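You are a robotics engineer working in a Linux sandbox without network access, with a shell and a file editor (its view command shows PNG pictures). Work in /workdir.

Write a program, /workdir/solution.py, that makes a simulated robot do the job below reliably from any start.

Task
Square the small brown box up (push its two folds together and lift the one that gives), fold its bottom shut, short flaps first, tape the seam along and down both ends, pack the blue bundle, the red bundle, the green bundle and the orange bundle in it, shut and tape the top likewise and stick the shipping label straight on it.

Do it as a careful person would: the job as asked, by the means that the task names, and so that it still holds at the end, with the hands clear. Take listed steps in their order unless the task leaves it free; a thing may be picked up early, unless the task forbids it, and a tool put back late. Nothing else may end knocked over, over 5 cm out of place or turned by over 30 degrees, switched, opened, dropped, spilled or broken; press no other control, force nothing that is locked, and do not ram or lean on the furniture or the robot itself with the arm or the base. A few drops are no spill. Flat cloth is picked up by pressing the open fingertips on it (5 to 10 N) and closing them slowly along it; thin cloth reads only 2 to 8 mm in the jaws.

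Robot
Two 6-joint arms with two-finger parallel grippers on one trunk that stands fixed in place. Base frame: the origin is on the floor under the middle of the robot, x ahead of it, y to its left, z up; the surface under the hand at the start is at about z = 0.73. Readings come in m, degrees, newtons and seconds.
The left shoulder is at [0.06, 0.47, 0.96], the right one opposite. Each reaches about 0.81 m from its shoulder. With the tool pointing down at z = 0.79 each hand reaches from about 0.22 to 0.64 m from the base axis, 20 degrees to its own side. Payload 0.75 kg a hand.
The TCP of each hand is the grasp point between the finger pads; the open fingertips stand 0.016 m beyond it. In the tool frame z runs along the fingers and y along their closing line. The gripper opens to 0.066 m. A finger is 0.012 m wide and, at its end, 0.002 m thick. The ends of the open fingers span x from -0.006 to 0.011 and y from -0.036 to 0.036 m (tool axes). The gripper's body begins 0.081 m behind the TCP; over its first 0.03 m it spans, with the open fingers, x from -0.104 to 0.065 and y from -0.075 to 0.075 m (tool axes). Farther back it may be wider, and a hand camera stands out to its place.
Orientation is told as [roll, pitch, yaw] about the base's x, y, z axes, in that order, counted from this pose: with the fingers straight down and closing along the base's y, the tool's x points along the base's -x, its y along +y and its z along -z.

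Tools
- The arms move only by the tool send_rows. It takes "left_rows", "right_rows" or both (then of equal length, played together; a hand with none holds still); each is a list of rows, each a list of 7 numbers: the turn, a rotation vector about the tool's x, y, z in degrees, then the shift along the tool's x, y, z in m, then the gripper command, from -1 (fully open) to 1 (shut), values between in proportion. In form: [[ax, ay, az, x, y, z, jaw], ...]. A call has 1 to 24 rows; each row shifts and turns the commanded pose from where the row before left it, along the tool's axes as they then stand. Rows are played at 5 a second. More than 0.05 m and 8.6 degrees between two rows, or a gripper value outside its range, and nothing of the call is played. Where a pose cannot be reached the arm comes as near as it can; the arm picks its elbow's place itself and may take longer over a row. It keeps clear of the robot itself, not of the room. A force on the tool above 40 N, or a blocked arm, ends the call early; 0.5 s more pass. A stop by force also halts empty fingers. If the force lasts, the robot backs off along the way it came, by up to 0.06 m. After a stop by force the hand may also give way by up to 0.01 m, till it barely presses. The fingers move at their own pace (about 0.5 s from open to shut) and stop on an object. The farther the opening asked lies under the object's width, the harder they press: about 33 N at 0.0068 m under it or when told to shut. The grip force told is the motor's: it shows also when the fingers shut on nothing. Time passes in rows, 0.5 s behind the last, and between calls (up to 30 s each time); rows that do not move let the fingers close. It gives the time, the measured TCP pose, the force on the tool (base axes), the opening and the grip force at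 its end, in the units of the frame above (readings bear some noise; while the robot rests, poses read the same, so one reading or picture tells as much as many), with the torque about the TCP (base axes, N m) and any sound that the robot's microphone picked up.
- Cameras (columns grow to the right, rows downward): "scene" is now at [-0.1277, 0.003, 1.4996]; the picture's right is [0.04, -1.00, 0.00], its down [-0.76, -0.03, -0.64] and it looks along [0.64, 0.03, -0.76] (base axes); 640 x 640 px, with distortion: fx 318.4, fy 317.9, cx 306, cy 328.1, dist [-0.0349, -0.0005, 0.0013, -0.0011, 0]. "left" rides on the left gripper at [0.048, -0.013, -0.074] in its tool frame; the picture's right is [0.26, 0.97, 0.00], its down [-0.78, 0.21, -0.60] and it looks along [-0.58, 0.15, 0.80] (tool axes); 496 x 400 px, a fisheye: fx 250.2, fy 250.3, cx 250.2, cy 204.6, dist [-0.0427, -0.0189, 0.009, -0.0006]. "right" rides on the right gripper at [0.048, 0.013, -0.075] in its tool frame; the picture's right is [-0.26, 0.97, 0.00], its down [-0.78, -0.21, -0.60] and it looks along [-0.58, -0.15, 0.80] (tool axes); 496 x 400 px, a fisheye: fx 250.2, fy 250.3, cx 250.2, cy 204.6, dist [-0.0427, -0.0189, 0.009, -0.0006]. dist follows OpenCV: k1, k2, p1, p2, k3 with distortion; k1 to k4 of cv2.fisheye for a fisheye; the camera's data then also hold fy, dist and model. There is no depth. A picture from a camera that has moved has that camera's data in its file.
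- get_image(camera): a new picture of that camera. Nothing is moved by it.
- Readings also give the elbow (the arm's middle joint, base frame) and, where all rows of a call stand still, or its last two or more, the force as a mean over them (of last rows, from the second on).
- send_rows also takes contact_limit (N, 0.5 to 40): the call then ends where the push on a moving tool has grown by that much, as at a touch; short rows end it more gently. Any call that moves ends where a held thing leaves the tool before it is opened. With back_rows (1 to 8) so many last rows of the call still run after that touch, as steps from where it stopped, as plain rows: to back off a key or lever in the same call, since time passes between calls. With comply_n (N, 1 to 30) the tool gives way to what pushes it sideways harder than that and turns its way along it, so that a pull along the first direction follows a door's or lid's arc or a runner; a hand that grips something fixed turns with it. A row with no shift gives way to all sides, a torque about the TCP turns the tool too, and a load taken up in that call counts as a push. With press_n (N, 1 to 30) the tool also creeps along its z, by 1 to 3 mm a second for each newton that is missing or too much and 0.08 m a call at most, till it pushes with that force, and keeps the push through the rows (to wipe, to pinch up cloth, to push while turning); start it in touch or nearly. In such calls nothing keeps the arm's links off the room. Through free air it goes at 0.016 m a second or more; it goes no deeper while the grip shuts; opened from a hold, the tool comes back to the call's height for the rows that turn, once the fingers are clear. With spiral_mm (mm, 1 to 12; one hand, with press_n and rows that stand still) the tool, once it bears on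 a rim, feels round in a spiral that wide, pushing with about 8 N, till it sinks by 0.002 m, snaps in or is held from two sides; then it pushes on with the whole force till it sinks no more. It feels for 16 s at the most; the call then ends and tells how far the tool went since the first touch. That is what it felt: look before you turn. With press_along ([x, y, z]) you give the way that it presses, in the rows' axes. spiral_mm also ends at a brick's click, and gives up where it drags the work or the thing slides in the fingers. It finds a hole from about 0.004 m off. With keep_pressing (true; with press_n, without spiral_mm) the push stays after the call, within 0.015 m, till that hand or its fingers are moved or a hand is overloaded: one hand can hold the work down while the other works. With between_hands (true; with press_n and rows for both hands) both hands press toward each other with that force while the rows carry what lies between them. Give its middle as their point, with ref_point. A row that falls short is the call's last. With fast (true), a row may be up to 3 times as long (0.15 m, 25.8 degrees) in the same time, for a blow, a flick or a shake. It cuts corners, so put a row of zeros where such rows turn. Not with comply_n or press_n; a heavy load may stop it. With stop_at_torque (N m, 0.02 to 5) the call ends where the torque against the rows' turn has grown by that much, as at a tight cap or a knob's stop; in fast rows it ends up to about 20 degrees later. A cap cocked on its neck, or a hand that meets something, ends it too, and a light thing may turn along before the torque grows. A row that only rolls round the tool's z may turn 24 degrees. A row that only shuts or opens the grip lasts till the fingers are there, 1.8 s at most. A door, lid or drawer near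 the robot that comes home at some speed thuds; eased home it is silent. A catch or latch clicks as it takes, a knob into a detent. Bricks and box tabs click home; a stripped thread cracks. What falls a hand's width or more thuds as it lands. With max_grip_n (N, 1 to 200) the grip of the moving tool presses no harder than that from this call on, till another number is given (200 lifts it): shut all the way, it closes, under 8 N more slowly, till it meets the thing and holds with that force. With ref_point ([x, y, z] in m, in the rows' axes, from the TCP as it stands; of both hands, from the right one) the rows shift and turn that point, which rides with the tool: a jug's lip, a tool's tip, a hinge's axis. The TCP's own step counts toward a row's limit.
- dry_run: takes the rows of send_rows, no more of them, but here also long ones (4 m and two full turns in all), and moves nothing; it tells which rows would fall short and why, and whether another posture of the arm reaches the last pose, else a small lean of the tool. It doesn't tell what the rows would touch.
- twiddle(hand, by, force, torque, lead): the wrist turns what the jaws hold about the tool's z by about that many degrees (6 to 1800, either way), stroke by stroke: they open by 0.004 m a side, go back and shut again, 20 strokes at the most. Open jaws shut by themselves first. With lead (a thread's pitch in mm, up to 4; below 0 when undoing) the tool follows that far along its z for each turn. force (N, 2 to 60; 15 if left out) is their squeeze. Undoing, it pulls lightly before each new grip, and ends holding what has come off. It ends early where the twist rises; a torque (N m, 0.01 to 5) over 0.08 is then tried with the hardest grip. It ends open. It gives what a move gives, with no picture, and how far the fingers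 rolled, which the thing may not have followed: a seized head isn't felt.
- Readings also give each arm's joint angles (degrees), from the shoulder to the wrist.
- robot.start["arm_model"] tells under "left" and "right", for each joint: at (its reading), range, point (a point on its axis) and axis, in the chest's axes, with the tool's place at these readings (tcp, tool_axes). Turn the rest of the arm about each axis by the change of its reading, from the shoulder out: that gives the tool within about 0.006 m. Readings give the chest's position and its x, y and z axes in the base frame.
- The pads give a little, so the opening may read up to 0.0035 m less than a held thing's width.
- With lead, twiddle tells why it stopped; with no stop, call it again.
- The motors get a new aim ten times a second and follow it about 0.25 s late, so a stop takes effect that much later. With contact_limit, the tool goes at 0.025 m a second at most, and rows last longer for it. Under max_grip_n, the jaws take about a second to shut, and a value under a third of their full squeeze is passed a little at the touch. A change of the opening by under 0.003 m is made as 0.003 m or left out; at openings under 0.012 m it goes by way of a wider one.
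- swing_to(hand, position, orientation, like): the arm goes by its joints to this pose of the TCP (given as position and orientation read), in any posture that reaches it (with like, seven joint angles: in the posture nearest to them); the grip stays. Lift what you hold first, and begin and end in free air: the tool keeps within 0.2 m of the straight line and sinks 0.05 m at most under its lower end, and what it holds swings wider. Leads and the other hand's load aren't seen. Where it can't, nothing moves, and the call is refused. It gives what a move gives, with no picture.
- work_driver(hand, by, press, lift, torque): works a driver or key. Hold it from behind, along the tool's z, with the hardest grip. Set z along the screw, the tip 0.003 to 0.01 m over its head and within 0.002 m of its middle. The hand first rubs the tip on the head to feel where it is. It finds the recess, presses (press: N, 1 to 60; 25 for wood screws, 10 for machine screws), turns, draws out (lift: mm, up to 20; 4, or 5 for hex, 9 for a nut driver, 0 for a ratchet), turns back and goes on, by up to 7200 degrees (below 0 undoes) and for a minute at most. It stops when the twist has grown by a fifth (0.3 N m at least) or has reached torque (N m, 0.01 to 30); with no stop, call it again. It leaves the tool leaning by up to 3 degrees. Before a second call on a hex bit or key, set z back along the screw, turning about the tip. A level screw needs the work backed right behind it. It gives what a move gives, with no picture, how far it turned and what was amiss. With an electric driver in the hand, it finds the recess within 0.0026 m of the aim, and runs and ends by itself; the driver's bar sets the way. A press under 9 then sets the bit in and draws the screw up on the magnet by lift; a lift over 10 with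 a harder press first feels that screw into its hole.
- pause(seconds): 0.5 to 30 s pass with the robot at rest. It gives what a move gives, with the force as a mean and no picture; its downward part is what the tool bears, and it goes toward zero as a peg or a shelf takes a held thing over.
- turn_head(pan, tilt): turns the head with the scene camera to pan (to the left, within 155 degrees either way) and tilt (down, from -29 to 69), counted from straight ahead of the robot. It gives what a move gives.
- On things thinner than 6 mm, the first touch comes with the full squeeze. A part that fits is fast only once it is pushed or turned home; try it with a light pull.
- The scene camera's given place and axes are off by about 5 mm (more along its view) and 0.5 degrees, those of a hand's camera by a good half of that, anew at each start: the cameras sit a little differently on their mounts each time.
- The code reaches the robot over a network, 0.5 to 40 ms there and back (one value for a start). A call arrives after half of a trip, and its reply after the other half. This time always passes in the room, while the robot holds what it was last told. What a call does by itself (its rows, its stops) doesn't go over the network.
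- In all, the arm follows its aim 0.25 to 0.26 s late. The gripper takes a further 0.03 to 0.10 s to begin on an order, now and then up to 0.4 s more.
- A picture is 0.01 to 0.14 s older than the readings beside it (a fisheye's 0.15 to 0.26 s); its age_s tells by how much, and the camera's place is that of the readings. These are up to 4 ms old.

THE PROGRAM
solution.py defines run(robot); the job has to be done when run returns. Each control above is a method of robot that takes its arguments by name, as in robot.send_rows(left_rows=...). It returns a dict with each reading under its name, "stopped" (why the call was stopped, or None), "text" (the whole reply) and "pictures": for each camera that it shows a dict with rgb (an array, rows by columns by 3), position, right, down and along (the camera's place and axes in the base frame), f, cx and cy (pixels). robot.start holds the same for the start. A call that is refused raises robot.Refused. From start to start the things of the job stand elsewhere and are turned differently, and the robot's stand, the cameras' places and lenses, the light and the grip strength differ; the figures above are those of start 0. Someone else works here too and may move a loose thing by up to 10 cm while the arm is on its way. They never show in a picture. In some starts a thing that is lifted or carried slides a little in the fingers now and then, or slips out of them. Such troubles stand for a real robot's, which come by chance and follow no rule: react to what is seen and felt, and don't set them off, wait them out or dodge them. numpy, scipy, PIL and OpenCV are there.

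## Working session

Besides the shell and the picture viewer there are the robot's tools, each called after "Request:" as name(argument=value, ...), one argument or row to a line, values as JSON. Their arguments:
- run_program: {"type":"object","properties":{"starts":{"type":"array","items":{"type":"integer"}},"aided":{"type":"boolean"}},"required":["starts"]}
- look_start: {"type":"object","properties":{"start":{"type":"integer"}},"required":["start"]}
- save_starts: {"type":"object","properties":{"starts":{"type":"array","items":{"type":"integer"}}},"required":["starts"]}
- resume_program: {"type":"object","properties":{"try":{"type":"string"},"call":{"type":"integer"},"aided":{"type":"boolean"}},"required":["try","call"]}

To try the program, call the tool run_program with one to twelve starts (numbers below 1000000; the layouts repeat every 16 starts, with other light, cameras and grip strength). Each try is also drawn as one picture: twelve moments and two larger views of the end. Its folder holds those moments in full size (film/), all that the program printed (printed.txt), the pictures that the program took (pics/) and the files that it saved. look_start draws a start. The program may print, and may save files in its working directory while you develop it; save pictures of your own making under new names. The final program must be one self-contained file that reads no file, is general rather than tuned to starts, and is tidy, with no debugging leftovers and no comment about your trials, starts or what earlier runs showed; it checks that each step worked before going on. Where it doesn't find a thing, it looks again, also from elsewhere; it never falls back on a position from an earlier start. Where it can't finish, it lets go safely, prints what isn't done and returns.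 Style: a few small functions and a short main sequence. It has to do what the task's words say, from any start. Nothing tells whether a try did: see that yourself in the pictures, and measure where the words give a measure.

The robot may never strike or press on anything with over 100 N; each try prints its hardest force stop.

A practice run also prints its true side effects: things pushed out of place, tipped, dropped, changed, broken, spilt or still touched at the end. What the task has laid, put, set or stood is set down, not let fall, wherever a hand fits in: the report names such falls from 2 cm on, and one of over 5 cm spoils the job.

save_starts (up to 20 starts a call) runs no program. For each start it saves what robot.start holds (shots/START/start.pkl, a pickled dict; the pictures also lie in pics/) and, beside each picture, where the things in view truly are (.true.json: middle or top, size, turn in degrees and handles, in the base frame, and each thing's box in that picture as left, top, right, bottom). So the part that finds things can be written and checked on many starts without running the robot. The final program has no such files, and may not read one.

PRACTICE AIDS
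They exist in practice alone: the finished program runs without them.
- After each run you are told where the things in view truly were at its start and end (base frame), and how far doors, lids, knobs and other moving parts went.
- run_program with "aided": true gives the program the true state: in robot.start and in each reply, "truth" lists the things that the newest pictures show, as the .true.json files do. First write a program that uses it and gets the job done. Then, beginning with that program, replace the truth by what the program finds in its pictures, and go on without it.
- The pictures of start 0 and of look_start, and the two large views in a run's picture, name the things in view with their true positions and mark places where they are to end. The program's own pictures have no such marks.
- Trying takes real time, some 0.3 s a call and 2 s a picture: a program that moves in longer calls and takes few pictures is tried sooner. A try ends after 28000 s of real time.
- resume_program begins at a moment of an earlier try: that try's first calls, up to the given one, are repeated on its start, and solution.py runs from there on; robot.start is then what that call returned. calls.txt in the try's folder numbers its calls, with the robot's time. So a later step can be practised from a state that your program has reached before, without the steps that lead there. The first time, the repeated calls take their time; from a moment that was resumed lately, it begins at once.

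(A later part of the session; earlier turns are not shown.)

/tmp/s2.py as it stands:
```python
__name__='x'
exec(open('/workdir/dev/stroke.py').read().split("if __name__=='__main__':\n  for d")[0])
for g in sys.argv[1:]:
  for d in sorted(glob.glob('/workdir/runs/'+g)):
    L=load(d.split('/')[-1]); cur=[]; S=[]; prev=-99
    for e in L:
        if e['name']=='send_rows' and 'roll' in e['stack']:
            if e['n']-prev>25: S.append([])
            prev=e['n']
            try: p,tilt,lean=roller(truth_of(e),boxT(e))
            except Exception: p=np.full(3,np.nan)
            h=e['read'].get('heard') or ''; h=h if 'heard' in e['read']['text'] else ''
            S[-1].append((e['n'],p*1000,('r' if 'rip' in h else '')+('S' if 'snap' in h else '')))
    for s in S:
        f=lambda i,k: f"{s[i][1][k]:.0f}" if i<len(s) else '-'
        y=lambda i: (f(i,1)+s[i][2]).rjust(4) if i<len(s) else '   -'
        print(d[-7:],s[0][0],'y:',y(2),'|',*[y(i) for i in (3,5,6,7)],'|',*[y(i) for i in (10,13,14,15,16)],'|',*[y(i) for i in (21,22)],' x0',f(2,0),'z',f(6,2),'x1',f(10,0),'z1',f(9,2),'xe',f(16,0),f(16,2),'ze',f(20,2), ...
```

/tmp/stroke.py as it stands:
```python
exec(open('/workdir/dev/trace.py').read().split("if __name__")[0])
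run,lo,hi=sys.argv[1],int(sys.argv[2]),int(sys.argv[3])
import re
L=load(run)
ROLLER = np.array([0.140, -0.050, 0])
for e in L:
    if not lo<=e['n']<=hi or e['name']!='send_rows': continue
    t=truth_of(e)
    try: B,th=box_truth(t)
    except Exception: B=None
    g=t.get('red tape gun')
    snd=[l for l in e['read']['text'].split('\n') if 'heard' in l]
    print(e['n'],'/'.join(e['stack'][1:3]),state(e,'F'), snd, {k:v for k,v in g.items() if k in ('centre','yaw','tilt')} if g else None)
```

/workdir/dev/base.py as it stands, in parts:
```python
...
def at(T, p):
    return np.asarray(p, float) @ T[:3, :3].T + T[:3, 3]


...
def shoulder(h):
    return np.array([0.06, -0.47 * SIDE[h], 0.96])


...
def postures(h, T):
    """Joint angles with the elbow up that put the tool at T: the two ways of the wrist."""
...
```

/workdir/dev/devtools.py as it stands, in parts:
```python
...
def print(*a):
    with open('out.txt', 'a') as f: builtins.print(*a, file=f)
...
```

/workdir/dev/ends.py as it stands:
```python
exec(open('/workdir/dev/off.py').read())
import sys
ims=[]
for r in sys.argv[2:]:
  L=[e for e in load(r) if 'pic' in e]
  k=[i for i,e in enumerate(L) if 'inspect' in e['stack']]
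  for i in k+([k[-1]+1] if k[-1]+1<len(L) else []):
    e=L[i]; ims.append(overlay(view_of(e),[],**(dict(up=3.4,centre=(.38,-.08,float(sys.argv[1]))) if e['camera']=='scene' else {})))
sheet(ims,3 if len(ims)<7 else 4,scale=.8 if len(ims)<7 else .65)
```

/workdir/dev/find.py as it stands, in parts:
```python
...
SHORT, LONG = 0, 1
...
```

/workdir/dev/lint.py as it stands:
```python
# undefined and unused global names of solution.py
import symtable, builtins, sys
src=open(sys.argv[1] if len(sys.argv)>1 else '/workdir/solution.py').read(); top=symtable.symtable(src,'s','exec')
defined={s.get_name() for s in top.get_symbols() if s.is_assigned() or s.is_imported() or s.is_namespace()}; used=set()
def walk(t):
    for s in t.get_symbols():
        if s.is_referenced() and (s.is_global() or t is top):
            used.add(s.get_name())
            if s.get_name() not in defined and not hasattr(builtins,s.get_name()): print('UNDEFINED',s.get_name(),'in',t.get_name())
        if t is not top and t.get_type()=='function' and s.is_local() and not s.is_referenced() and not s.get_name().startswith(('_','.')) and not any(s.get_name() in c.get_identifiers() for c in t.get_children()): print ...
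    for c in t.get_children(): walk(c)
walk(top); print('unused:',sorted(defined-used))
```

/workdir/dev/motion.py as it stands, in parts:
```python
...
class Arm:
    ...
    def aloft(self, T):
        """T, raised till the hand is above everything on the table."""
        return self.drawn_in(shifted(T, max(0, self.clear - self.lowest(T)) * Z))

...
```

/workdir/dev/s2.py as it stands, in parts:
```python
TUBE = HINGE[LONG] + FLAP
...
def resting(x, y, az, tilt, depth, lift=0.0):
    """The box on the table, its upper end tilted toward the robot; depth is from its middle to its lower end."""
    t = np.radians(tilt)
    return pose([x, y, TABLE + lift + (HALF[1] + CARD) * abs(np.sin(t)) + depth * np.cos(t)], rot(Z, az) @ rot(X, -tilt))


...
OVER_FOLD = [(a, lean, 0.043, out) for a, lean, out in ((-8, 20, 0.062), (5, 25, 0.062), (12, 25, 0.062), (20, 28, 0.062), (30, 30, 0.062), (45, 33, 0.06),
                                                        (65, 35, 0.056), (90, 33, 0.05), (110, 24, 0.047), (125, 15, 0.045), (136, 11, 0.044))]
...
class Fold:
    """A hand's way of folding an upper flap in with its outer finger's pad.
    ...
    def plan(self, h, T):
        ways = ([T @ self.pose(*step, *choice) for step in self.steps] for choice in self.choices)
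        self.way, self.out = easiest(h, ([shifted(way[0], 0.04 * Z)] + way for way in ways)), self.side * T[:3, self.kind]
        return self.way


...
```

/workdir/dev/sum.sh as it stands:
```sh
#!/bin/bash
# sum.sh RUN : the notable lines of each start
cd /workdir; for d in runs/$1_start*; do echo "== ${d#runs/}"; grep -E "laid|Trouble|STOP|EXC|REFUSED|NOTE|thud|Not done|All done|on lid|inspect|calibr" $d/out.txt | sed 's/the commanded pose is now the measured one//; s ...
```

Request:
run_program(
  starts=[33,36,38,47,58,59,61,51],
  aided=true,
)

```text
start 33: the program ran to its end; ended at 1133 s after 925 calls; force stops 0; side effects: none; picture: runs/085_start33/film.png
truly, at the start (base frame, m): blue bundle middle [0.309, 0.308, 0.78], turned 121.0 degrees; small brown box inside top [0.391, 0.022, 0.816], turned -90.0 degrees; red bundle middle [0.416, 0.26, 0.78], turned -91.0 degrees; green bundle middle [0.501, 0.26, 0.78], turned -89.0 degrees; orange bundle middle [0.61, 0.306, 0.78], turned 31.0 degrees; shipping label middle [0.521, -0.34, 0.805], turned -90.0 degrees; small brown box back bottom flap middle [0.343, -0.142, 0.741], turned to 0.0 degrees (shut 90.0, open 0.0); small brown box back wall middle [0.446, -0.142, 0.741], turned to 178.0 degrees (shut 90.0, open 0.0); small brown box front bottom flap middle [0.343, 0.022, 0.732], turned to 0.0 degrees (shut 90.0, open 0.0); small brown box left bottom flap middle [0.347, 0.05, 0.739], turned to 0.0 degrees (shut 90.0, open 0.0); small brown box left wall middle [0.446, 0.05, 0.739], turned to 2.0 degrees (shut 90.0, open 0.0); small brown box back top flap middle [0.549, -0.142, 0.741], turned to 0.0 degrees (shut 90.0, open 0.0); small brown box front top flap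 middle [0.549, 0.022, 0.732], turned to 0.0 degrees (shut 90.0, open 0.0); small brown box left top flap middle [0.545, 0.05, 0.739], turned to 0.0 degrees (shut 90.0, open 0.0); label feeder middle [0.547, -0.34, 0.767], turned -90.0 degrees; leaflet middle [0.735, -0.06, 0.863], turned -90.0 degrees
truly, at the end (base frame, m): small brown box middle [0.44, 0.005, 0.792], turned -32.0 degrees; shipping label middle [0.381, -0.099, 0.855], turned 57.0 degrees; red tape gun middle [0.465, -0.498, 0.759], turned 3.0 degrees; label feeder middle [0.547, -0.34, 0.767], turned -90.0 degrees; small brown box back top flap middle [0.375, -0.104, 0.853], turned to 90.2 degrees (shut 90.0, open 0.0); small brown box back wall middle [0.353, -0.139, 0.792], turned to 91.3 degrees (shut 90.0, open 0.0); small brown box right top flap middle [0.455, -0.105, 0.849], turned to 89.9 degrees (shut 90.0, open 0.0); small brown box right wall middle [0.491, -0.127, 0.792], turned to 88.7 degrees (shut 90.0, open 0.0)
truly, parts that move: small brown box back bottom flap turns from 90 (shut) to 0 (open) degrees: 0 at the start, 0 to 90.3 on the way, 90 at the end; small brown box back wall turns from 90 (shut) to 0 (open) degrees: 178 at the start, 45 to 178 on the way, 91.3 at the end; small brown box front bottom flap turns from 90 (shut) to 0 (open) degrees: 0 at the start, 0 to 90.3 on the way, 90 at the end; small brown box left bottom flap turns from 90 (shut) to 0 (open) degrees: 0 at the start, -0.4 to 144.4 on the way, 89.7 at the end; small brown box left wall turns from 90 (shut) to 0 (open) degrees: 2 at the start, 2 to 135 on the way, 88.7 at the end; small brown box back top flap turns from 90 (shut) to 0 (open) degrees: 0 at the start, -1.1 to 90.3 on the way, 90.2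 at the end; small brown box front top flap turns from 90 (shut) to 0 (open) degrees: 0 at the start, 0 to 90.3 on the way, 90.2 at the end; small brown box left top flap turns from 90 (shut) to 0 (open) degrees: 0 at the start, -0.2 to 100.1 on the way, 89.9 at the end

start 36: the program ran to its end; ended at 1131 s after 948 calls; force stops 0; side effects: none; picture: runs/085_start36/film.png
truly, at the start (base frame, m): small brown box middle [0.422, 0.032, 0.732], turned -90.0 degrees; blue bundle middle [0.298, 0.221, 0.78], turned -96.0 degrees; small brown box inside top [0.368, 0.032, 0.816], turned -90.0 degrees; red bundle middle [0.424, 0.239, 0.78], turned 94.0 degrees; green bundle middle [0.554, 0.274, 0.78], turned 75.0 degrees; orange bundle middle [0.662, 0.271, 0.78], turned 96.0 degrees; shipping label middle [0.48, -0.323, 0.805], turned -99.0 degrees; small brown box back bottom flap middle [0.319, -0.132, 0.741], turned to 0.0 degrees (shut 90.0, open 0.0); small brown box front bottom flap middle [0.32, 0.032, 0.732], turned to 0.0 degrees (shut 90.0, open 0.0); small brown box left bottom flap middle [0.324, 0.06, 0.739], turned to 0.0 degrees (shut 90.0, open 0.0); small brown box back wall middle [0.422, -0.133, 0.741], turned to 178.0 degrees (shut 90.0, open 0.0); small brown box left wall middle [0.422, 0.06, 0.739], turned to 2.0 degrees (shut 90.0, open 0.0); small brown box back top flap middle [0.525, -0.133, 0.741], turned to 0.0 degrees (shut 90.0, open 0.0); small brown box left top flap middle [0.521, 0.06, 0.739], turned to 0.0 degrees (shut 90.0, open 0.0); small brown box front top flap middle [0.525, 0.032, 0.732], turned to 0.0 degrees (shut 90.0, open 0.0)
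truly, at the end (base frame, m): small brown box middle [0.44, -0.007, 0.792], turned -36.0 degrees; shipping label middle [0.369, -0.115, 0.855], turned 54.0 degrees; red tape gun middle [0.446, -0.516, 0.759], turned 10.0 degrees; label feeder middle [0.506, -0.327, 0.767], turned -99.0 degrees; small brown box back top flap middle [0.368, -0.111, 0.853], turned to 90.2 degrees (shut 90.0, open 0.0); small brown box right top flap middle [0.448, -0.118, 0.849], turned to 89.9 degrees (shut 90.0, open 0.0); small brown box back wall middle [0.343, -0.145, 0.792], turned to 90.8 degrees (shut 90.0, open 0.0); small brown box right wall middle [0.482, -0.142, 0.792], turned to 89.2 degrees (shut 90.0, open 0.0)
truly, parts that move: small brown box back bottom flap turns from 90 (shut) to 0 (open) degrees: 0 at the start, 0 to 90.3 on the way, 90 at the end; small brown box front bottom flap turns from 90 (shut) to 0 (open) degrees: 0 at the start, 0 to 90.3 on the way, 90 at the end; small brown box left bottom flap turns from 90 (shut) to 0 (open) degrees: 0 at the start, -1 to 143.9 on the way, 89.7 at the end; small brown box back wall turns from 90 (shut) to 0 (open) degrees: 178 at the start, 45 to 178 on the way, 90.8 at the end; small brown box left wall turns from 90 (shut) to 0 (open) degrees: 2 at the start, 2 to 135 on the way, 89.2 at the end; small brown box back top flap turns from 90 (shut) to 0 (open) degrees: 0 at the start, -1.7 to 90.3 on the way, 90.2 at the end; small brown box left top flap turns from 90 (shut) to 0 (open) degrees: 0 at the start, -1.6 to 100.2 on the way, 89.9 at the end; small brown box front top flap turns from 90 (shut) to 0 (open) degrees: 0 at the start, 0 to 90.3 on the way, 90.2 at the end

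start 38: the program ran to its end; ended at 1147 s after 927 calls; force stops 0; side effects: none; picture: runs/085_start38/film.png
truly, at the start (base frame, m): small brown box middle [0.446, 0.072, 0.732], turned -90.0 degrees; blue bundle middle [0.312, 0.346, 0.78], turned 113.0 degrees; small brown box inside top [0.391, 0.072, 0.816], turned -90.0 degrees; red bundle middle [0.409, 0.339, 0.78], turned 91.0 degrees; green bundle middle [0.501, 0.31, 0.78], turned -89.0 degrees; orange bundle middle [0.611, 0.317, 0.78], turned -138.0 degrees; shipping label middle [0.521, -0.29, 0.805], turned -90.0 degrees; small brown box back bottom flap middle [0.343, -0.092, 0.741], turned to 0.0 degrees (shut 90.0, open 0.0); small brown box front bottom flap middle [0.343, 0.072, 0.732], turned to 0.0 degrees (shut 90.0, open 0.0); small brown box left bottom flap middle [0.347, 0.1, 0.739], turned to 0.0 degrees (shut 90.0, open 0.0); small brown box back wall middle [0.446, -0.092, 0.741], turned to 178.0 degrees (shut 90.0, open 0.0); small brown box left wall middle [0.446, 0.1, 0.739], turned to 2.0 degrees (shut 90.0, open 0.0); small brown box back top flap middle [0.549, -0.092, 0.741], turned to 0.0 degrees (shut 90.0, open 0.0); small brown box left top flap middle [0.545, 0.1, 0.739], turned to 0.0 degrees (shut 90.0, open 0.0); small brown box front top flap middle [0.549, 0.072, 0.732], turned to 0.0 degrees (shut 90.0, open 0.0)
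truly, at the end (base frame, m): small brown box middle [0.426, 0.004, 0.792], turned -33.0 degrees; shipping label middle [0.37, -0.106, 0.855], turned 57.0 degrees; red tape gun middle [0.466, -0.44, 0.759], turned 6.0 degrees; label feeder middle [0.547, -0.29, 0.767], turned -90.0 degrees; small brown box back top flap middle [0.362, -0.105, 0.853], turned to 90.2 degrees (shut 90.0, open 0.0); small brown box back wall middle [0.34, -0.141, 0.792], turned to 91.9 degrees (shut 90.0, open 0.0); small brown box right top flap middle [0.441, -0.107, 0.849], turned to 89.9 degrees (shut 90.0, open 0.0); small brown box right wall middle [0.477, -0.129, 0.792], turned to 88.1 degrees (shut 90.0, open 0.0)
truly, parts that move: small brown box back bottom flap turns from 90 (shut) to 0 (open) degrees: 0 at the start, 0 to 90.3 on the way, 90 at the end; small brown box front bottom flap turns from 90 (shut) to 0 (open) degrees: 0 at the start, 0 to 90.3 on the way, 90 at the end; small brown box left bottom flap turns from 90 (shut) to 0 (open) degrees: 0 at the start, -1.7 to 143.9 on the way, 89.7 at the end; small brown box back wall turns from 90 (shut) to 0 (open) degrees: 178 at the start, 45 to 178 on the way, 91.9 at the end; small brown box left wall turns from 90 (shut) to 0 (open) degrees: 2 at the start, 2 to 135 on the way, 88.1 at the end; small brown box back top flap turns from 90 (shut) to 0 (open) degrees: 0 at the start, -0.2 to 90.3 on the way, 90.2 at the end; small brown box left top flap turns from 90 (shut) to 0 (open) degrees: 0 at the start, -1 to 99.5 on the way, 89.9 at the end; small brown box front top flap turns from 90 (shut) to 0 (open) degrees: 0 at the start, -0.7 to 90.3 on the way, 90.1 at the end

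start 47: the program ran to its end; ended at 1113 s after 902 calls; force stops 0; side effects: none; picture: runs/085_start47/film.png
truly, at the start (base frame, m): small brown box middle [0.446, 0.023, 0.732], turned -90.0 degrees; blue bundle middle [0.291, 0.351, 0.78], turned -101.0 degrees; small brown box inside top [0.391, 0.023, 0.816], turned -90.0 degrees; red bundle middle [0.411, 0.281, 0.78], turned -86.0 degrees; green bundle middle [0.484, 0.33, 0.78], turned -79.0 degrees; orange bundle middle [0.586, 0.354, 0.78], turned 112.0 degrees; shipping label middle [0.521, -0.34, 0.805], turned -90.0 degrees; small brown box back bottom flap middle [0.343, -0.142, 0.741], turned to 0.0 degrees (shut 90.0, open 0.0); small brown box front bottom flap middle [0.343, 0.023, 0.732], turned to 0.0 degrees (shut 90.0, open 0.0); small brown box left bottom flap middle [0.347, 0.05, 0.739], turned to 0.0 degrees (shut 90.0, open 0.0); small brown box back wall middle [0.446, -0.142, 0.741], turned to 178.0 degrees (shut 90.0, open 0.0); small brown box left wall middle [0.446, 0.05, 0.739], turned to 2.0 degrees (shut 90.0, open 0.0); small brown box back top flap middle [0.549, -0.142, 0.741], turned to 0.0 degrees (shut 90.0, open 0.0); small brown box front top flap middle [0.549, 0.023, 0.732], turned to 0.0 degrees (shut 90.0, open 0.0); small brown box left top flap middle [0.545, 0.05, 0.739], turned to 0.0 degrees (shut 90.0, open 0.0); label feeder middle [0.547, -0.34, 0.767], turned -90.0 degrees
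truly, at the end (base frame, m): small brown box middle [0.442, 0.001, 0.792], turned -33.0 degrees; shipping label middle [0.38, -0.107, 0.855], turned 58.0 degrees; red tape gun middle [0.468, -0.496, 0.759], turned 4.0 degrees; label feeder middle [0.547, -0.34, 0.767], turned -90.0 degrees; small brown box back top flap middle [0.374, -0.106, 0.853], turned to 90.2 degrees (shut 90.0, open 0.0); small brown box back wall middle [0.352, -0.141, 0.792], turned to 90.5 degrees (shut 90.0, open 0.0); small brown box right top flap middle [0.455, -0.108, 0.849], turned to 89.9 degrees (shut 90.0, open 0.0); small brown box right wall middle [0.491, -0.131, 0.792], turned to 89.5 degrees (shut 90.0, open 0.0)
truly, parts that move: small brown box back bottom flap turns from 90 (shut) to 0 (open) degrees: 0 at the start, 0 to 90.3 on the way, 90 at the end; small brown box front bottom flap turns from 90 (shut) to 0 (open) degrees: 0 at the start, 0 to 90.3 on the way, 90 at the end; small brown box left bottom flap turns from 90 (shut) to 0 (open) degrees: 0 at the start, -0.1 to 144.7 on the way, 89.7 at the end; small brown box back wall turns from 90 (shut) to 0 (open) degrees: 178 at the start, 45 to 178 on the way, 90.5 at the end; small brown box left wall turns from 90 (shut) to 0 (open) degrees: 2 at the start, 2 to 135 on the way, 89.5 at the end; small brown box back top flap turns from 90 (shut) to 0 (open) degrees: 0 at the start, -1.7 to 90.3 on the way, 90.2 at the end; small brown box front top flap turns from 90 (shut) to 0 (open) degrees: 0 at the start, 0 to 90.3 on the way, 90.2 at the end; small brown box left top flap turns from 90 (shut) to 0 (open) degrees: 0 at the start, -1.7 to 99 on the way, 89.9 at the end

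start 58: the program ran to its end; ended at 1209 s after 973 calls; force stops 0; side effects: none; picture: runs/085_start58/film.png
truly, at the start (base frame, m): small brown box middle [0.455, -0.019, 0.732], turned -89.0 degrees; blue bundle middle [0.375, 0.277, 0.78], turned -120.0 degrees; small brown box inside top [0.4, -0.02, 0.816], turned -89.0 degrees; red bundle middle [0.466, 0.21, 0.78], turned -91.0 degrees; green bundle middle [0.534, 0.315, 0.78], turned -88.0 degrees; orange bundle middle [0.688, 0.216, 0.78], turned 59.0 degrees; shipping label middle [0.545, -0.38, 0.805], turned -83.0 degrees; small brown box back bottom flap middle [0.355, -0.186, 0.741], turned to 0.0 degrees (shut 90.0, open 0.0); small brown box front bottom flap middle [0.352, -0.021, 0.732], turned to 0.0 degrees (shut 90.0, open 0.0); small brown box left bottom flap middle [0.356, 0.007, 0.739], turned to 0.0 degrees (shut 90.0, open 0.0); small brown box back wall middle [0.457, -0.184, 0.741], turned to 178.0 degrees (shut 90.0, open 0.0); small brown box left wall middle [0.454, 0.008, 0.739], turned to 2.0 degrees (shut 90.0, open 0.0); small brown box back top flap middle [0.56, -0.183, 0.741], turned to 0.0 degrees (shut 90.0, open 0.0); small brown box left top flap middle [0.553, 0.01, 0.739], turned to 0.0 degrees (shut 90.0, open 0.0); small brown box front top flap middle [0.557, -0.018, 0.732], turned to 0.0 degrees (shut 90.0, open 0.0)
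truly, at the end (base frame, m): small brown box middle [0.462, -0.005, 0.792], turned -36.0 degrees; shipping label middle [0.395, -0.105, 0.855], turned 54.0 degrees; label feeder middle [0.571, -0.377, 0.767], turned -83.0 degrees; red tape gun middle [0.59, -0.596, 0.759], turned -6.0 degrees; small brown box back top flap middle [0.391, -0.11, 0.853], turned to 90.2 degrees (shut 90.0, open 0.0); small brown box back wall middle [0.367, -0.144, 0.792], turned to 91.2 degrees (shut 90.0, open 0.0); small brown box right top flap middle [0.471, -0.116, 0.849], turned to 89.9 degrees (shut 90.0, open 0.0); small brown box right wall middle [0.505, -0.14, 0.792], turned to 88.8 degrees (shut 90.0, open 0.0)
truly, parts that move: small brown box back bottom flap turns from 90 (shut) to 0 (open) degrees: 0 at the start, 0 to 90.3 on the way, 90 at the end; small brown box front bottom flap turns from 90 (shut) to 0 (open) degrees: 0 at the start, 0 to 90.3 on the way, 90 at the end; small brown box left bottom flap turns from 90 (shut) to 0 (open) degrees: 0 at the start, -0.6 to 144.2 on the way, 89.7 at the end; small brown box back wall turns from 90 (shut) to 0 (open) degrees: 178 at the start, 45 to 178 on the way, 91.2 at the end; small brown box left wall turns from 90 (shut) to 0 (open) degrees: 2 at the start, 2 to 135 on the way, 88.8 at the end; small brown box back top flap turns from 90 (shut) to 0 (open) degrees: 0 at the start, -1.3 to 90.3 on the way, 90.2 at the end; small brown box left top flap turns from 90 (shut) to 0 (open) degrees: 0 at the start, -1.3 to 100 on the way, 89.9 at the end; small brown box front top flap turns from 90 (shut) to 0 (open) degrees: 0 at the start, 0 to 90.3 on the way, 90.2 at the end

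start 59: the program ran to its end; ended at 1198 s after 965 calls; force stops 0; side effects: none; picture: runs/085_start59/film.png
truly, at the start (base frame, m): blue bundle middle [0.311, 0.423, 0.78], turned 71.0 degrees; small brown box inside top [0.395, 0.153, 0.816], turned -91.0 degrees; red bundle middle [0.414, 0.355, 0.78], turned -113.0 degrees; green bundle middle [0.507, 0.4, 0.78], turned -96.0 degrees; orange bundle middle [0.643, 0.45, 0.78], turned 106.0 degrees; shipping label middle [0.534, -0.215, 0.805], turned -87.0 degrees; red tape gun middle [0.452, -0.393, 0.759], turned -6.0 degrees; label feeder middle [0.56, -0.214, 0.767], turned -87.0 degrees; small brown box left bottom flap middle [0.352, 0.181, 0.739], turned to 0.0 degrees (shut 90.0, open 0.0); small brown box left wall middle [0.45, 0.179, 0.739], turned to 2.0 degrees (shut 90.0, open 0.0); small brown box front bottom flap middle [0.347, 0.153, 0.732], turned to 0.0 degrees (shut 90.0, open 0.0); small brown box left top flap middle [0.549, 0.178, 0.739], turned to 0.0 degrees (shut 90.0, open 0.0)
truly, at the end (base frame, m): small brown box middle [0.421, 0.052, 0.792], turned -31.0 degrees; shipping label middle [0.361, -0.061, 0.855], turned 59.0 degrees; red tape gun middle [0.468, -0.4, 0.759], turned -9.0 degrees; label feeder middle [0.56, -0.214, 0.767], turned -87.0 degrees
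truly, parts that move: small brown box left bottom flap turns from 90 (shut) to 0 (open) degrees: 0 at the start, -1.5 to 142.8 on the way, 89.7 at the end; small brown box left wall turns from 90 (shut) to 0 (open) degrees: 2 at the start, 2 to 134.6 on the way, 88.1 at the end; small brown box front bottom flap turns from 90 (shut) to 0 (open) degrees: 0 at the start, 0 to 90.3 on the way, 90 at the end; small brown box left top flap turns from 90 (shut) to 0 (open) degrees: 0 at the start, -1.5 to 99.6 on the way, 89.9 at the end; small brown box front top flap turns from 90 (shut) to 0 (open) degrees: 0 at the start, 0 to 90.3 on the way, 90.2 at the end; small brown box back bottom flap turns from 90 (shut) to 0 (open) degrees: 0 at the start, 0 to 90.3 on the way, 90 at the end; small brown box back wall turns from 90 (shut) to 0 (open) degrees: 178 at the start, 45.4 to 178 on the way, 91.9 at the end; small brown box right bottom flap turns from 90 (shut) to 0 (open) degrees: -0 at the start, -0.6 to 143.5 on the way, 89.7 at the end

start 61: the program ran to its end; ended at 1269 s after 997 calls; force stops 0; side effects: none; picture: runs/085_start61/film.png
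truly, at the start (base frame, m): small brown box middle [0.421, 0.039, 0.732], turned -93.0 degrees; blue bundle middle [0.3, 0.257, 0.78], turned 78.0 degrees; small brown box inside top [0.367, 0.042, 0.816], turned -93.0 degrees; red bundle middle [0.426, 0.379, 0.78], turned 131.0 degrees; green bundle middle [0.549, 0.225, 0.78], turned -98.0 degrees; orange bundle middle [0.698, 0.304, 0.78], turned -91.0 degrees; shipping label middle [0.49, -0.317, 0.805], turned -101.0 degrees; small brown box back bottom flap middle [0.309, -0.12, 0.741], turned to 0.0 degrees (shut 90.0, open 0.0); small brown box front bottom flap middle [0.319, 0.045, 0.732], turned to 0.0 degrees (shut 90.0, open 0.0); small brown box left bottom flap middle [0.325, 0.072, 0.739], turned to 0.0 degrees (shut 90.0, open 0.0); small brown box back wall middle [0.412, -0.126, 0.741], turned to 178.0 degrees (shut 90.0, open 0.0); small brown box left wall middle [0.423, 0.067, 0.739], turned to 2.0 degrees (shut 90.0, open 0.0); small brown box back top flap middle [0.514, -0.132, 0.741], turned to 0.0 degrees (shut 90.0, open 0.0); small brown box left top flap middle [0.522, 0.061, 0.739], turned to 0.0 degrees (shut 90.0, open 0.0); small brown box front top flap middle [0.524, 0.033, 0.732], turned to 0.0 degrees (shut 90.0, open 0.0)
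truly, at the end (base frame, m): small brown box middle [0.436, -0.005, 0.792], turned -34.0 degrees; shipping label middle [0.371, -0.115, 0.855], turned 57.0 degrees; red tape gun middle [0.502, -0.526, 0.759], turned 7.0 degrees; label feeder middle [0.516, -0.322, 0.767], turned -101.0 degrees; small brown box back top flap middle [0.368, -0.112, 0.853], turned to 90.2 degrees (shut 90.0, open 0.0); small brown box back wall middle [0.345, -0.147, 0.792], turned to 91.2 degrees (shut 90.0, open 0.0); small brown box right top flap middle [0.448, -0.116, 0.849], turned to 89.9 degrees (shut 90.0, open 0.0); small brown box right wall middle [0.484, -0.139, 0.792], turned to 88.8 degrees (shut 90.0, open 0.0)
truly, parts that move: small brown box back bottom flap turns from 90 (shut) to 0 (open) degrees: 0 at the start, 0 to 90.3 on the way, 90 at the end; small brown box front bottom flap turns from 90 (shut) to 0 (open) degrees: 0 at the start, 0 to 90.3 on the way, 90 at the end; small brown box left bottom flap turns from 90 (shut) to 0 (open) degrees: 0 at the start, -1 to 143.6 on the way, 89.7 at the end; small brown box back wall turns from 90 (shut) to 0 (open) degrees: 178 at the start, 45 to 178 on the way, 91.2 at the end; small brown box left wall turns from 90 (shut) to 0 (open) degrees: 2 at the start, 2 to 135 on the way, 88.8 at the end; small brown box back top flap turns from 90 (shut) to 0 (open) degrees: 0 at the start, -1.9 to 90.3 on the way, 90.2 at the end; small brown box left top flap turns from 90 (shut) to 0 (open) degrees: 0 at the start, -1 to 100.2 on the way, 89.9 at the end; small brown box front top flap turns from 90 (shut) to 0 (open) degrees: 0 at the start, 0 to 90.3 on the way, 90.2 at the end

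start 51: the program ran to its end; ended at 352 s after 311 calls; force stops 0; side effects: none; picture: runs/085_start51/film.png
truly, at the start (base frame, m): blue bundle middle [0.28, 0.12, 0.78], turned 89.0 degrees; small brown box inside top [0.391, 0.072, 0.816], turned -90.0 degrees; red bundle middle [0.352, 0.299, 0.78], turned -39.0 degrees; green bundle middle [0.505, 0.282, 0.78], turned -95.0 degrees; orange bundle middle [0.636, 0.353, 0.78], turned -141.0 degrees; shipping label middle [0.391, -0.267, 0.805], turned -105.0 degrees; small brown box back bottom flap middle [0.343, -0.092, 0.741], turned to 0.0 degrees (shut 90.0, open 0.0); small brown box back wall middle [0.446, -0.092, 0.741], turned to 178.0 degrees (shut 90.0, open 0.0); small brown box front bottom flap middle [0.343, 0.072, 0.732], turned to 0.0 degrees (shut 90.0, open 0.0); small brown box left bottom flap middle [0.347, 0.1, 0.739], turned to 0.0 degrees (shut 90.0, open 0.0); label feeder middle [0.416, -0.274, 0.767], turned -105.0 degrees; small brown box left wall middle [0.446, 0.1, 0.739], turned to 2.0 degrees (shut 90.0, open 0.0); small brown box back top flap middle [0.549, -0.092, 0.741], turned to 0.0 degrees (shut 90.0, open 0.0); small brown box front top flap middle [0.549, 0.072, 0.732], turned to 0.0 degrees (shut 90.0, open 0.0); small brown box left top flap middle [0.545, 0.1, 0.739], turned to 0.0 degrees (shut 90.0, open 0.0); leaflet middle [0.711, 0.011, 0.863], turned -88.0 degrees
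truly, at the end (base frame, m): small brown box middle [0.338, -0.145, 0.874], turned -28.0 degrees; blue bundle middle [0.277, 0.38, 0.78], turned 73.0 degrees; small brown box inside top [0.378, -0.071, 0.929], turned -28.0 degrees; red bundle middle [0.411, 0.439, 0.78], turned -39.0 degrees; green bundle middle [0.529, 0.425, 0.78], turned -95.0 degrees; orange bundle middle [0.636, 0.353, 0.78], turned -141.0 degrees; shipping label middle [0.391, -0.267, 0.805], turned -105.0 degrees; small brown box front bottom flap middle [0.338, -0.145, 0.977], turned to 0.0 degrees (shut 90.0, open 0.0); red tape gun middle [0.514, -0.432, 0.759], turned 2.0 degrees; label feeder middle [0.416, -0.274, 0.767], turned -105.0 degrees; small brown box right bottom flap middle [0.478, -0.125, 0.973], turned to -1.0 degrees (shut 90.0, open 0.0); small brown box right wall middle [0.477, -0.124, 0.874], turned to 89.2 degrees (shut 90.0, open 0.0); small brown box front top flap middle [0.338, -0.144, 0.771], turned to 1.0 degrees (shut 90.0, open 0.0)
truly, parts that move: small brown box back bottom flap turns from 90 (shut) to 0 (open) degrees: 0 at the start, 0 to 0 on the way, 0 at the end; small brown box back wall turns from 90 (shut) to 0 (open) degrees: 178 at the start, 45 to 178 on the way, 90.8 at the end; small brown box front bottom flap turns from 90 (shut) to 0 (open) degrees: 0 at the start, 0 to 0 on the way, 0 at the end; small brown box left bottom flap turns from 90 (shut) to 0 (open) degrees: 0 at the start, -1 to 0.6 on the way, -0.7 at the end; small brown box left wall turns from 90 (shut) to 0 (open) degrees: 2 at the start, 2 to 135 on the way, 89.2 at the end; small brown box back top flap turns from 90 (shut) to 0 (open) degrees: 0 at the start, 0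 to 0.4 on the way, 0.4 at the end; small brown box front top flap turns from 90 (shut) to 0 (open) degrees: 0 at the start, 0 to 1 on the way, 1 at the end; small brown box left top flap turns from 90 (shut) to 0 (open) degrees: 0 at the start, 0 to 0.1 on the way, 0.1 at the end
```

```bash
cd /workdir; sed -i '/unused local/d' dev/lint.py; dev/sum.sh 085 130 | grep -v -E "calibr|REFUSED.*swing_to|on lid 0.[0-5]"; python3 /tmp/s2.py '085_*'; python3 dev/trace.py 085_start51 215 275 -t q -d 3 | cut -c1-200
```

```text
== 085_start33
   laid ['r', 'r', 'r', 'r', 'r', 'r', 'snap', '']
   laid ['r', 'r', 'r', 'r', 'r', 'r', 'snap', '']
   on lid 0.99 [-5. -7.] -0.4
   on lid 0.98 [-5. -7.] -0.4
All done.
== 085_start36
   laid ['r', 'r', 'r', 'r', 'r', '', 'snap', '']
   laid ['r', 'r', 'r', 'r', 'r', '', 'snap', '']
   on lid 0.69 [ 1. 12.] -0.3
   on lid 0.99 [-5.  4.] 0.2
   on lid 0.98 [-5.  4.] 0.2
All done.
== 085_start38
   laid ['r', 'r', 'r', 'r', 'r', '', 'snap', '']
   laid ['r', 'r', 'r', 'r', 'r', 'r', 'snap', '']
   on lid 0.99 [-9. -3.] -0.8
   on lid 0.99 [-9. -3.] -0.8
All done.
== 085_start47
   laid ['r', 'r', 'r', 'r', 'r', 'r', 'snap', '']
   laid ['r', 'r', 'r', 'r', 'r', 'r', 'snap, r, snap, r', 'snap']
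   on lid 0.95 [-6. -1.] 0.1
   on lid 0.95 [-6. -1.] 0.1
All done.
== 085_start51
Trouble in shut_bottom: the right arm cannot follow its way 238
Trouble in shut_bottom: the right arm cannot follow its way 255
Trouble in shut_bottom: the right arm cannot follow its way 272
Trouble in shut_bottom: the right arm cannot follow its way 289
Trouble in shut_bottom: the right arm cannot follow its way 306
Not done: fold its bottom shut; tape its bottom; lay it down; stand it on its bottom; pack the blue bundle; pack the red bundle; p
== 085_start58
   laid ['r', 'r', 'r', 'r', 'r', 'r', 'snap', '']
   laid ['r', 'r', 'r', 'r', 'r', 'r', 'snap', '']
   on lid 0.67 [23. 12.] 0.0
   on lid 0.98 [-3. -6.] -0.7
   on lid 0.98 [-3. -6.] -0.7
All done.
== 085_start59
   laid ['r', 'r', 'r', 'r', 'r', '', 'snap', '']
   laid ['r', 'r', 'r', 'r', 'r', '', 'snap', '']
   on lid 0.96 [-4.  3.] 0.2
   on lid 0.96 [-4.  3.] 0.2
All done.
== 085_start61
   laid ['r', 'r', 'r', 'r', 'r', '', 'snap', '']
   laid ['r', 'r', 'r', 'r', '', '', 'snap', '']
   laid ['r', 'r', 'r', 'r', 'r', '', 'r', 'r']
   on lid 0.97 [-6.  2.] 0.4
   on lid 0.95 [-6.  2.] 0.4
All done.
start33 323 y:   -2 | -10r   2r   1r   -4 |  -4r  -3r  -1r   1r   5r |  -0r   1r  x0 -155 z -7 x1 -95 z1 21 xe 125 1 ze -12 -52
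start33 754 y:    4 |  -2r   4r   6r    6 |   5r   5r   4r   7r   5r |   3r   6r  x0 -152 z -11 x1 -96 z1 20 xe 105 13 ze -11 -51
start36 304 y:   -0 | -13r   2r   5r   -2 |  -3r   0r  -1r  -3r   2r |   0r   10  x0 -154 z -10 x1 -96 z1 19 xe 124 2 ze -19 -62
start36 774 y:   -1 |  -5r   3r   7r    4 |   4r   5r   7r   7r   7r |   1r   16  x0 -154 z -11 x1 -99 z1 20 xe 107 14 ze -16 -60
start38 322 y:   -3 | -10r   2r   3r   -2 |  -3r   1r   1r   2r   1r |   3r    3  x0 -151 z -12 x1 -98 z1 19 xe 106 13 ze -20 -59
start38 758 y:   -0 |  -9r   2r   5r    1 |   4r   4r   7r   6r  13r |   7r   8r  x0 -152 z -7 x1 -96 z1 23 xe 125 1 ze -11 -55
start47 288 y:   -3 | -10r  -6r  -2r  -11 |  -9r -10r  -6r  -7r   2r |   0r   6r  x0 -153 z -11 x1 -97 z1 19 xe 128 -6 ze -18 -54
start47 734 y:    1 |  -6r  -1r   1r   -4 |  -4r  -0r   2r   3r  11r |    7   2r  x0 -149 z -10 x1 -99 z1 22 xe 125 -1 ze -15 -56
start58 336 y:   -3 |  -7r   4r   6r   -1 |   0r   1r   0r   3r   0r |   -4   2r  x0 -150 z -15 x1 -98 z1 20 xe 103 13 ze -19 -55
start58 803 y:   -1 |  -8r   4r   5r   -2 |  -1r   3r   4r   1r   5r |   3r   7r  x0 -151 z -6 x1 -98 z1 23 xe 114 11 ze -12 -56
start59 325 y:   -1 | -11r  -0r   2r   -3 |  -4r  -1r   1r   1r  -1r |   4r    5  x0 -154 z -14 x1 -99 z1 17 xe 107 13 ze -21 -62
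start59 793 y:    0 |  -6r   0r   5r    0 |   4r   2r   1r  -0r   6r |   4r    7  x0 -155 z -9 x1 -96 z1 22 xe 125 -0 ze -12 -57
start61 308 y:   -2 | -11r  -2r   0r   -1 |  -2r  -2r   1r   0r   3r |   5r   15  x0 -152 z -11 x1 -98 z1 20 xe 117 8 ze -18 -63
start61 770 y:    1 |  -8r   0r   3r    2 |   2r   3r   7r   5r   7r |   15   27  x0 -154 z -10 x1 -99 z1 19 xe 116 11 ze -16 -66
== 085_start51 311 calls 352.3 s
218 stand_for_tape/stand_up/tip_up box[420 -28 888] az91 tilt45 th89 l-1 r1 R[-1 -0 -1]q[ 73   7 115 -68  59 108]
221 stand_for_tape/stand_up/tip_up box[420 -28 896] az91 tilt45 th89 l-1 r1 L[-2 -0 -1]q[ 67  14  92 -34  65  80] R[-1 0 -2]q[ 73   6 114 -67  60 106]
222 stand_for_tape/stand_up/tip_up box[399 -29 899] az91 tilt22 th88  L[-1 -1 -1]q[56 21 69 -8 84 57] R[0 -1 -2]q[ 61   6  97 -34  64  70]
223 stand_for_tape/stand_up/tip_up box[378 -29 880] az121 th89  L[1 -1 1]q[52 25 65 12 91 83] R[-0 0 -2]q[44 25 66 -5 80 13]
224 stand_for_tape/stand_up/tip_up box[377 -71 879] az151 th90 r-1 L[-0 2 -0]q[ 62  32  53  10  88 124] R[-2 3 -2]q[ 39  33  53   1  85 -23]
225 stand_for_tape/stand_up/tip_up box[378 -71 874] az152 th89 l-1 r-1 L[1 1 7]q[ 62  32  56  10  86 123] R[0 2 5]q[ 39  32  56   1  83 -24]
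228 stand_for_tape/stand_up/tip_up box[379 -71 874] az152 th89 l-1 r-1 L[0 -0 -0]q[ 62  34  45  10  95 125] R[-1 -0 1]q[ 39  34  44   1  93 -23]
238 shut_bottom/begin_folds/reach_for_box box[379 -71 874] az152 th89 l-1 r-1 L[-3 -2 0]q[ 73  34  45 -24  96 130]
241 let_go/release box[379 -71 874] az152 th89 l-1 r-1 L[0 1 1]q[ 75  36  33 -25 105 128]
255 shut_bottom/begin_folds/reach_for_box box[379 -71 874] az152 th89 l-1 r-1 L[-3 -2 0]q[ 73  34  45 -24  96 130]
258 let_go/release box[379 -71 874] az152 th89 l-1 r-1 L[-0 1 1]q[ 75  36  33 -25 105 127]
272 shut_bottom/begin_folds/reach_for_box box[379 -71 874] az152 th89 l-1 r-1 L[-3 -2 0]q[ 74  34  45 -24  96 130]
275 let_go/release box[379 -71 874] az152 th89 l-1 r-1 L[1 2 0]q[ 75  36  33 -25 105 128]
```

```bash
cd /workdir && python3 dev/stroke.py '085_start61' 780 | cut -c1-110 | awk '$1>=790 && $1<=803 || $1>=855' | head -32; python3 dev/stroke.py '085_start47' 754 | cut -c1-110 | head -14; python3 dev/stroke.py '085_start36' 795 | cut -c1-110 | head -11
```

```text
== 085_start61 780
791 roller[53 5 13] t15 l-2 lag[-1 -1 4] F[-3  5  6]  rip
792 roller[116 7 11] t14 l-3 lag[2 0 1] F[-1  4  0]  rip
793 roller[116 10 17] t19 l-3 lag[1 0 -1] F[-3  6 -6] 
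794 roller[143 10 8] t54 l-3 lag[2 3 -3] F[-10   9  -6] 
795 roller[139 9 -9] t62 l-3 lag[1 0 -1] F[-6  6 -3] 
796 roller[127 12 -16] t62 l-5 lag[-10 -4 -2] F[-1  6 -2] 
797 roller[128 15 -42] t57 l-5 lag[-12 -4 -5] F[ 14 -10  -7] 
798 roller[130 27 -66] t54 l-8 lag[-10 -3 -3] F[14 -8 -6] 
799 roller[130 32 -63] t46 l-9 lag[-14 -3 -6] F[ 13 -10  -8]  snap
800 roller[181 22 -54] t33 l-8 lag[-4 -1 -4] F[ 0  0 -9] 
801 roller[200 23 -51] t30 l-8 lag[-3 -1 -4] F[ 0 -1 -8] 
802 roller[200 5 48] t17 l-1 lag[2 1 -3] F[ 1  0 -8] 
855 roller[173 -3 -33] t40 l-1 lag[4 1 2] F[-1  1 -8] box[-2 1 0]
856 roller[167 -4 50] t27 l-1 lag[1 -1 -5] F[ 0  0 -8] box[-2 1 0]
== 085_start47 754
754 roller[125 11 -1] t14 l-2 lag[9 2 -10] F[ 0  0 -3]  rip
755 roller[119 5 16] t19 l-1 lag[-0 1 -1] F[-3  8 -6] 
756 roller[142 6 9] t54 l-1 lag[0 1 -2] F[-8  8 -3] 
757 roller[140 6 -11] t62 l-1 lag[1 1 -2] F[-8  8 -3] 
758 roller[127 9 -15] t63 l-3 lag[-9 -1 -2] F[-1  6 -2]  rip
759 roller[127 7 -34] t60 l-2 lag[-7 -0 -4] F[10 -3 -2] 
760 roller[127 2 -56] t58 l0 lag[-7 1 -3] F[8 1 0]  rip
761 roller[125 3 -55] t50 l-0 lag[-7 -0 -5] F[14 -7 -6]  snap, rip, snap, rip
762 roller[165 0 -51] t37 l1 lag[-6 0 -6] F[ 4 -6 -7] 
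763 roller[189 0 -47] t33 l1 lag[-3 -1 -3] F[ 1  0 -8] 
764 roller[193 -3 49] t19 l2 lag[1 0 -3] F[ 1 -1 -9]  snap
== 085_start36 795
795 roller[49 7 14] t16 l-2 lag[-0 0 3] F[-3  6  6]  rip, rip
796 roller[107 7 14] t17 l-2 lag[-1 -0 2] F[-3  5  5]  rip
797 roller[118 10 17] t19 l-3 lag[2 2 -1] F[-5  9 -6] 
798 roller[145 11 9] t54 l-3 lag[3 3 -1] F[-11  10  -6] 
799 roller[139 11 -9] t63 l-3 lag[1 3 -2] F[-12  11  -5] 
800 roller[127 8 -16] t62 l-4 lag[-11 -3 -2] F[-7 11 -3] 
801 roller[127 1 -36] t58 l-2 lag[-11 -5 -2] F[ 16 -10  -6]  rip
802 roller[127 16 -60] t56 l-4 lag[-8 -3 -2] F[ 17 -10  -7] 
803 roller[128 19 -59] t48 l-5 lag[-10 -2 -4] F[15 -9 -7] 
804 roller[132 21 -56] t40 l-5 lag[-13 -4 -6] F[ 14 -10  -7]  snap
```

```bash
cd /workdir && cat > /tmp/b.py <<'EOF'
__name__='x'
exec(open('/workdir/dev/reach.py').read())
B=resting(.379,-.071,152,0,TUBE)
f=Fold(SHORT,-1,OVER_FOLD,[(1,-14,-.012)])
for ch in [(1,-14,-.012),(-1,14,.012)]:
    f.choices=[ch]; w=f.plan('right',B); a=Arm('right'); a.clear=1.046
    print(ch)
    for T in [a.aloft(w[0])]+w: print('  ',[q.round().astype(int).tolist() for q in postures('right',T)], round(np.linalg.norm(at(T,-.2*Z)-shoulder('right')),3))
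EOF
python3 /tmp/b.py; python3 dev/ends.py .82 085_start61 085_start47 085_start36
```

```text
(1, -14, -0.012)
   [[35, 38, 33, 15, 129, 163], [35, 38, 33, -165, -129, -17]] 0.595
   [] 0.662
   [] 0.647
   [] 0.646
   [] 0.642
   [] 0.64
   [] 0.636
   [] 0.629
   [] 0.621
   [] 0.613
   [[39, 60, 19, 20, 122, 167], [39, 60, 19, -160, -122, -13]] 0.605
   [[41, 54, 32, 10, 113, 164], [41, 54, 32, -170, -113, -16]] 0.596
   [[42, 52, 35, 6, 109, 163], [42, 52, 35, -174, -109, -17]] 0.593
(-1, 14, 0.012)
   [[32, 38, 33, 25, 106, -25], [32, 38, 33, -155, -106, 155]] 0.595
   [[32, 49, 17, 26, 111, -22], [32, 49, 17, -154, -111, 158]] 0.605
   [[32, 41, 39, 24, 97, -29], [32, 41, 39, -156, -97, 151]] 0.588
   [[32, 42, 38, 29, 100, -29], [32, 42, 38, -151, -100, 151]] 0.589
   [[32, 41, 41, 29, 98, -29], [32, 41, 41, -151, -98, 151]] 0.585
   [[32, 41, 42, 31, 99, -29], [32, 41, 42, -149, -99, 151]] 0.585
   [[32, 41, 44, 33, 98, -29], [32, 41, 44, -147, -98, 151]] 0.581
   [[33, 40, 47, 35, 97, -31], [33, 40, 47, -145, -97, 149]] 0.576
   [[33, 40, 52, 37, 94, -33], [33, 40, 52, -143, -94, 147]] 0.568
   [[33, 40, 57, 35, 89, -35], [33, 40, 57, -145, -89, 145]] 0.559
   [[36, 36, 64, 28, 80, -34], [36, 36, 64, -152, -80, 146]] 0.543
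   [[38, 33, 69, 20, 72, -31], [38, 33, 69, -160, -72, 149]] 0.531
   [[39, 33, 71, 17, 69, -29], [39, 33, 71, -163, -69, 151]] 0.526
```

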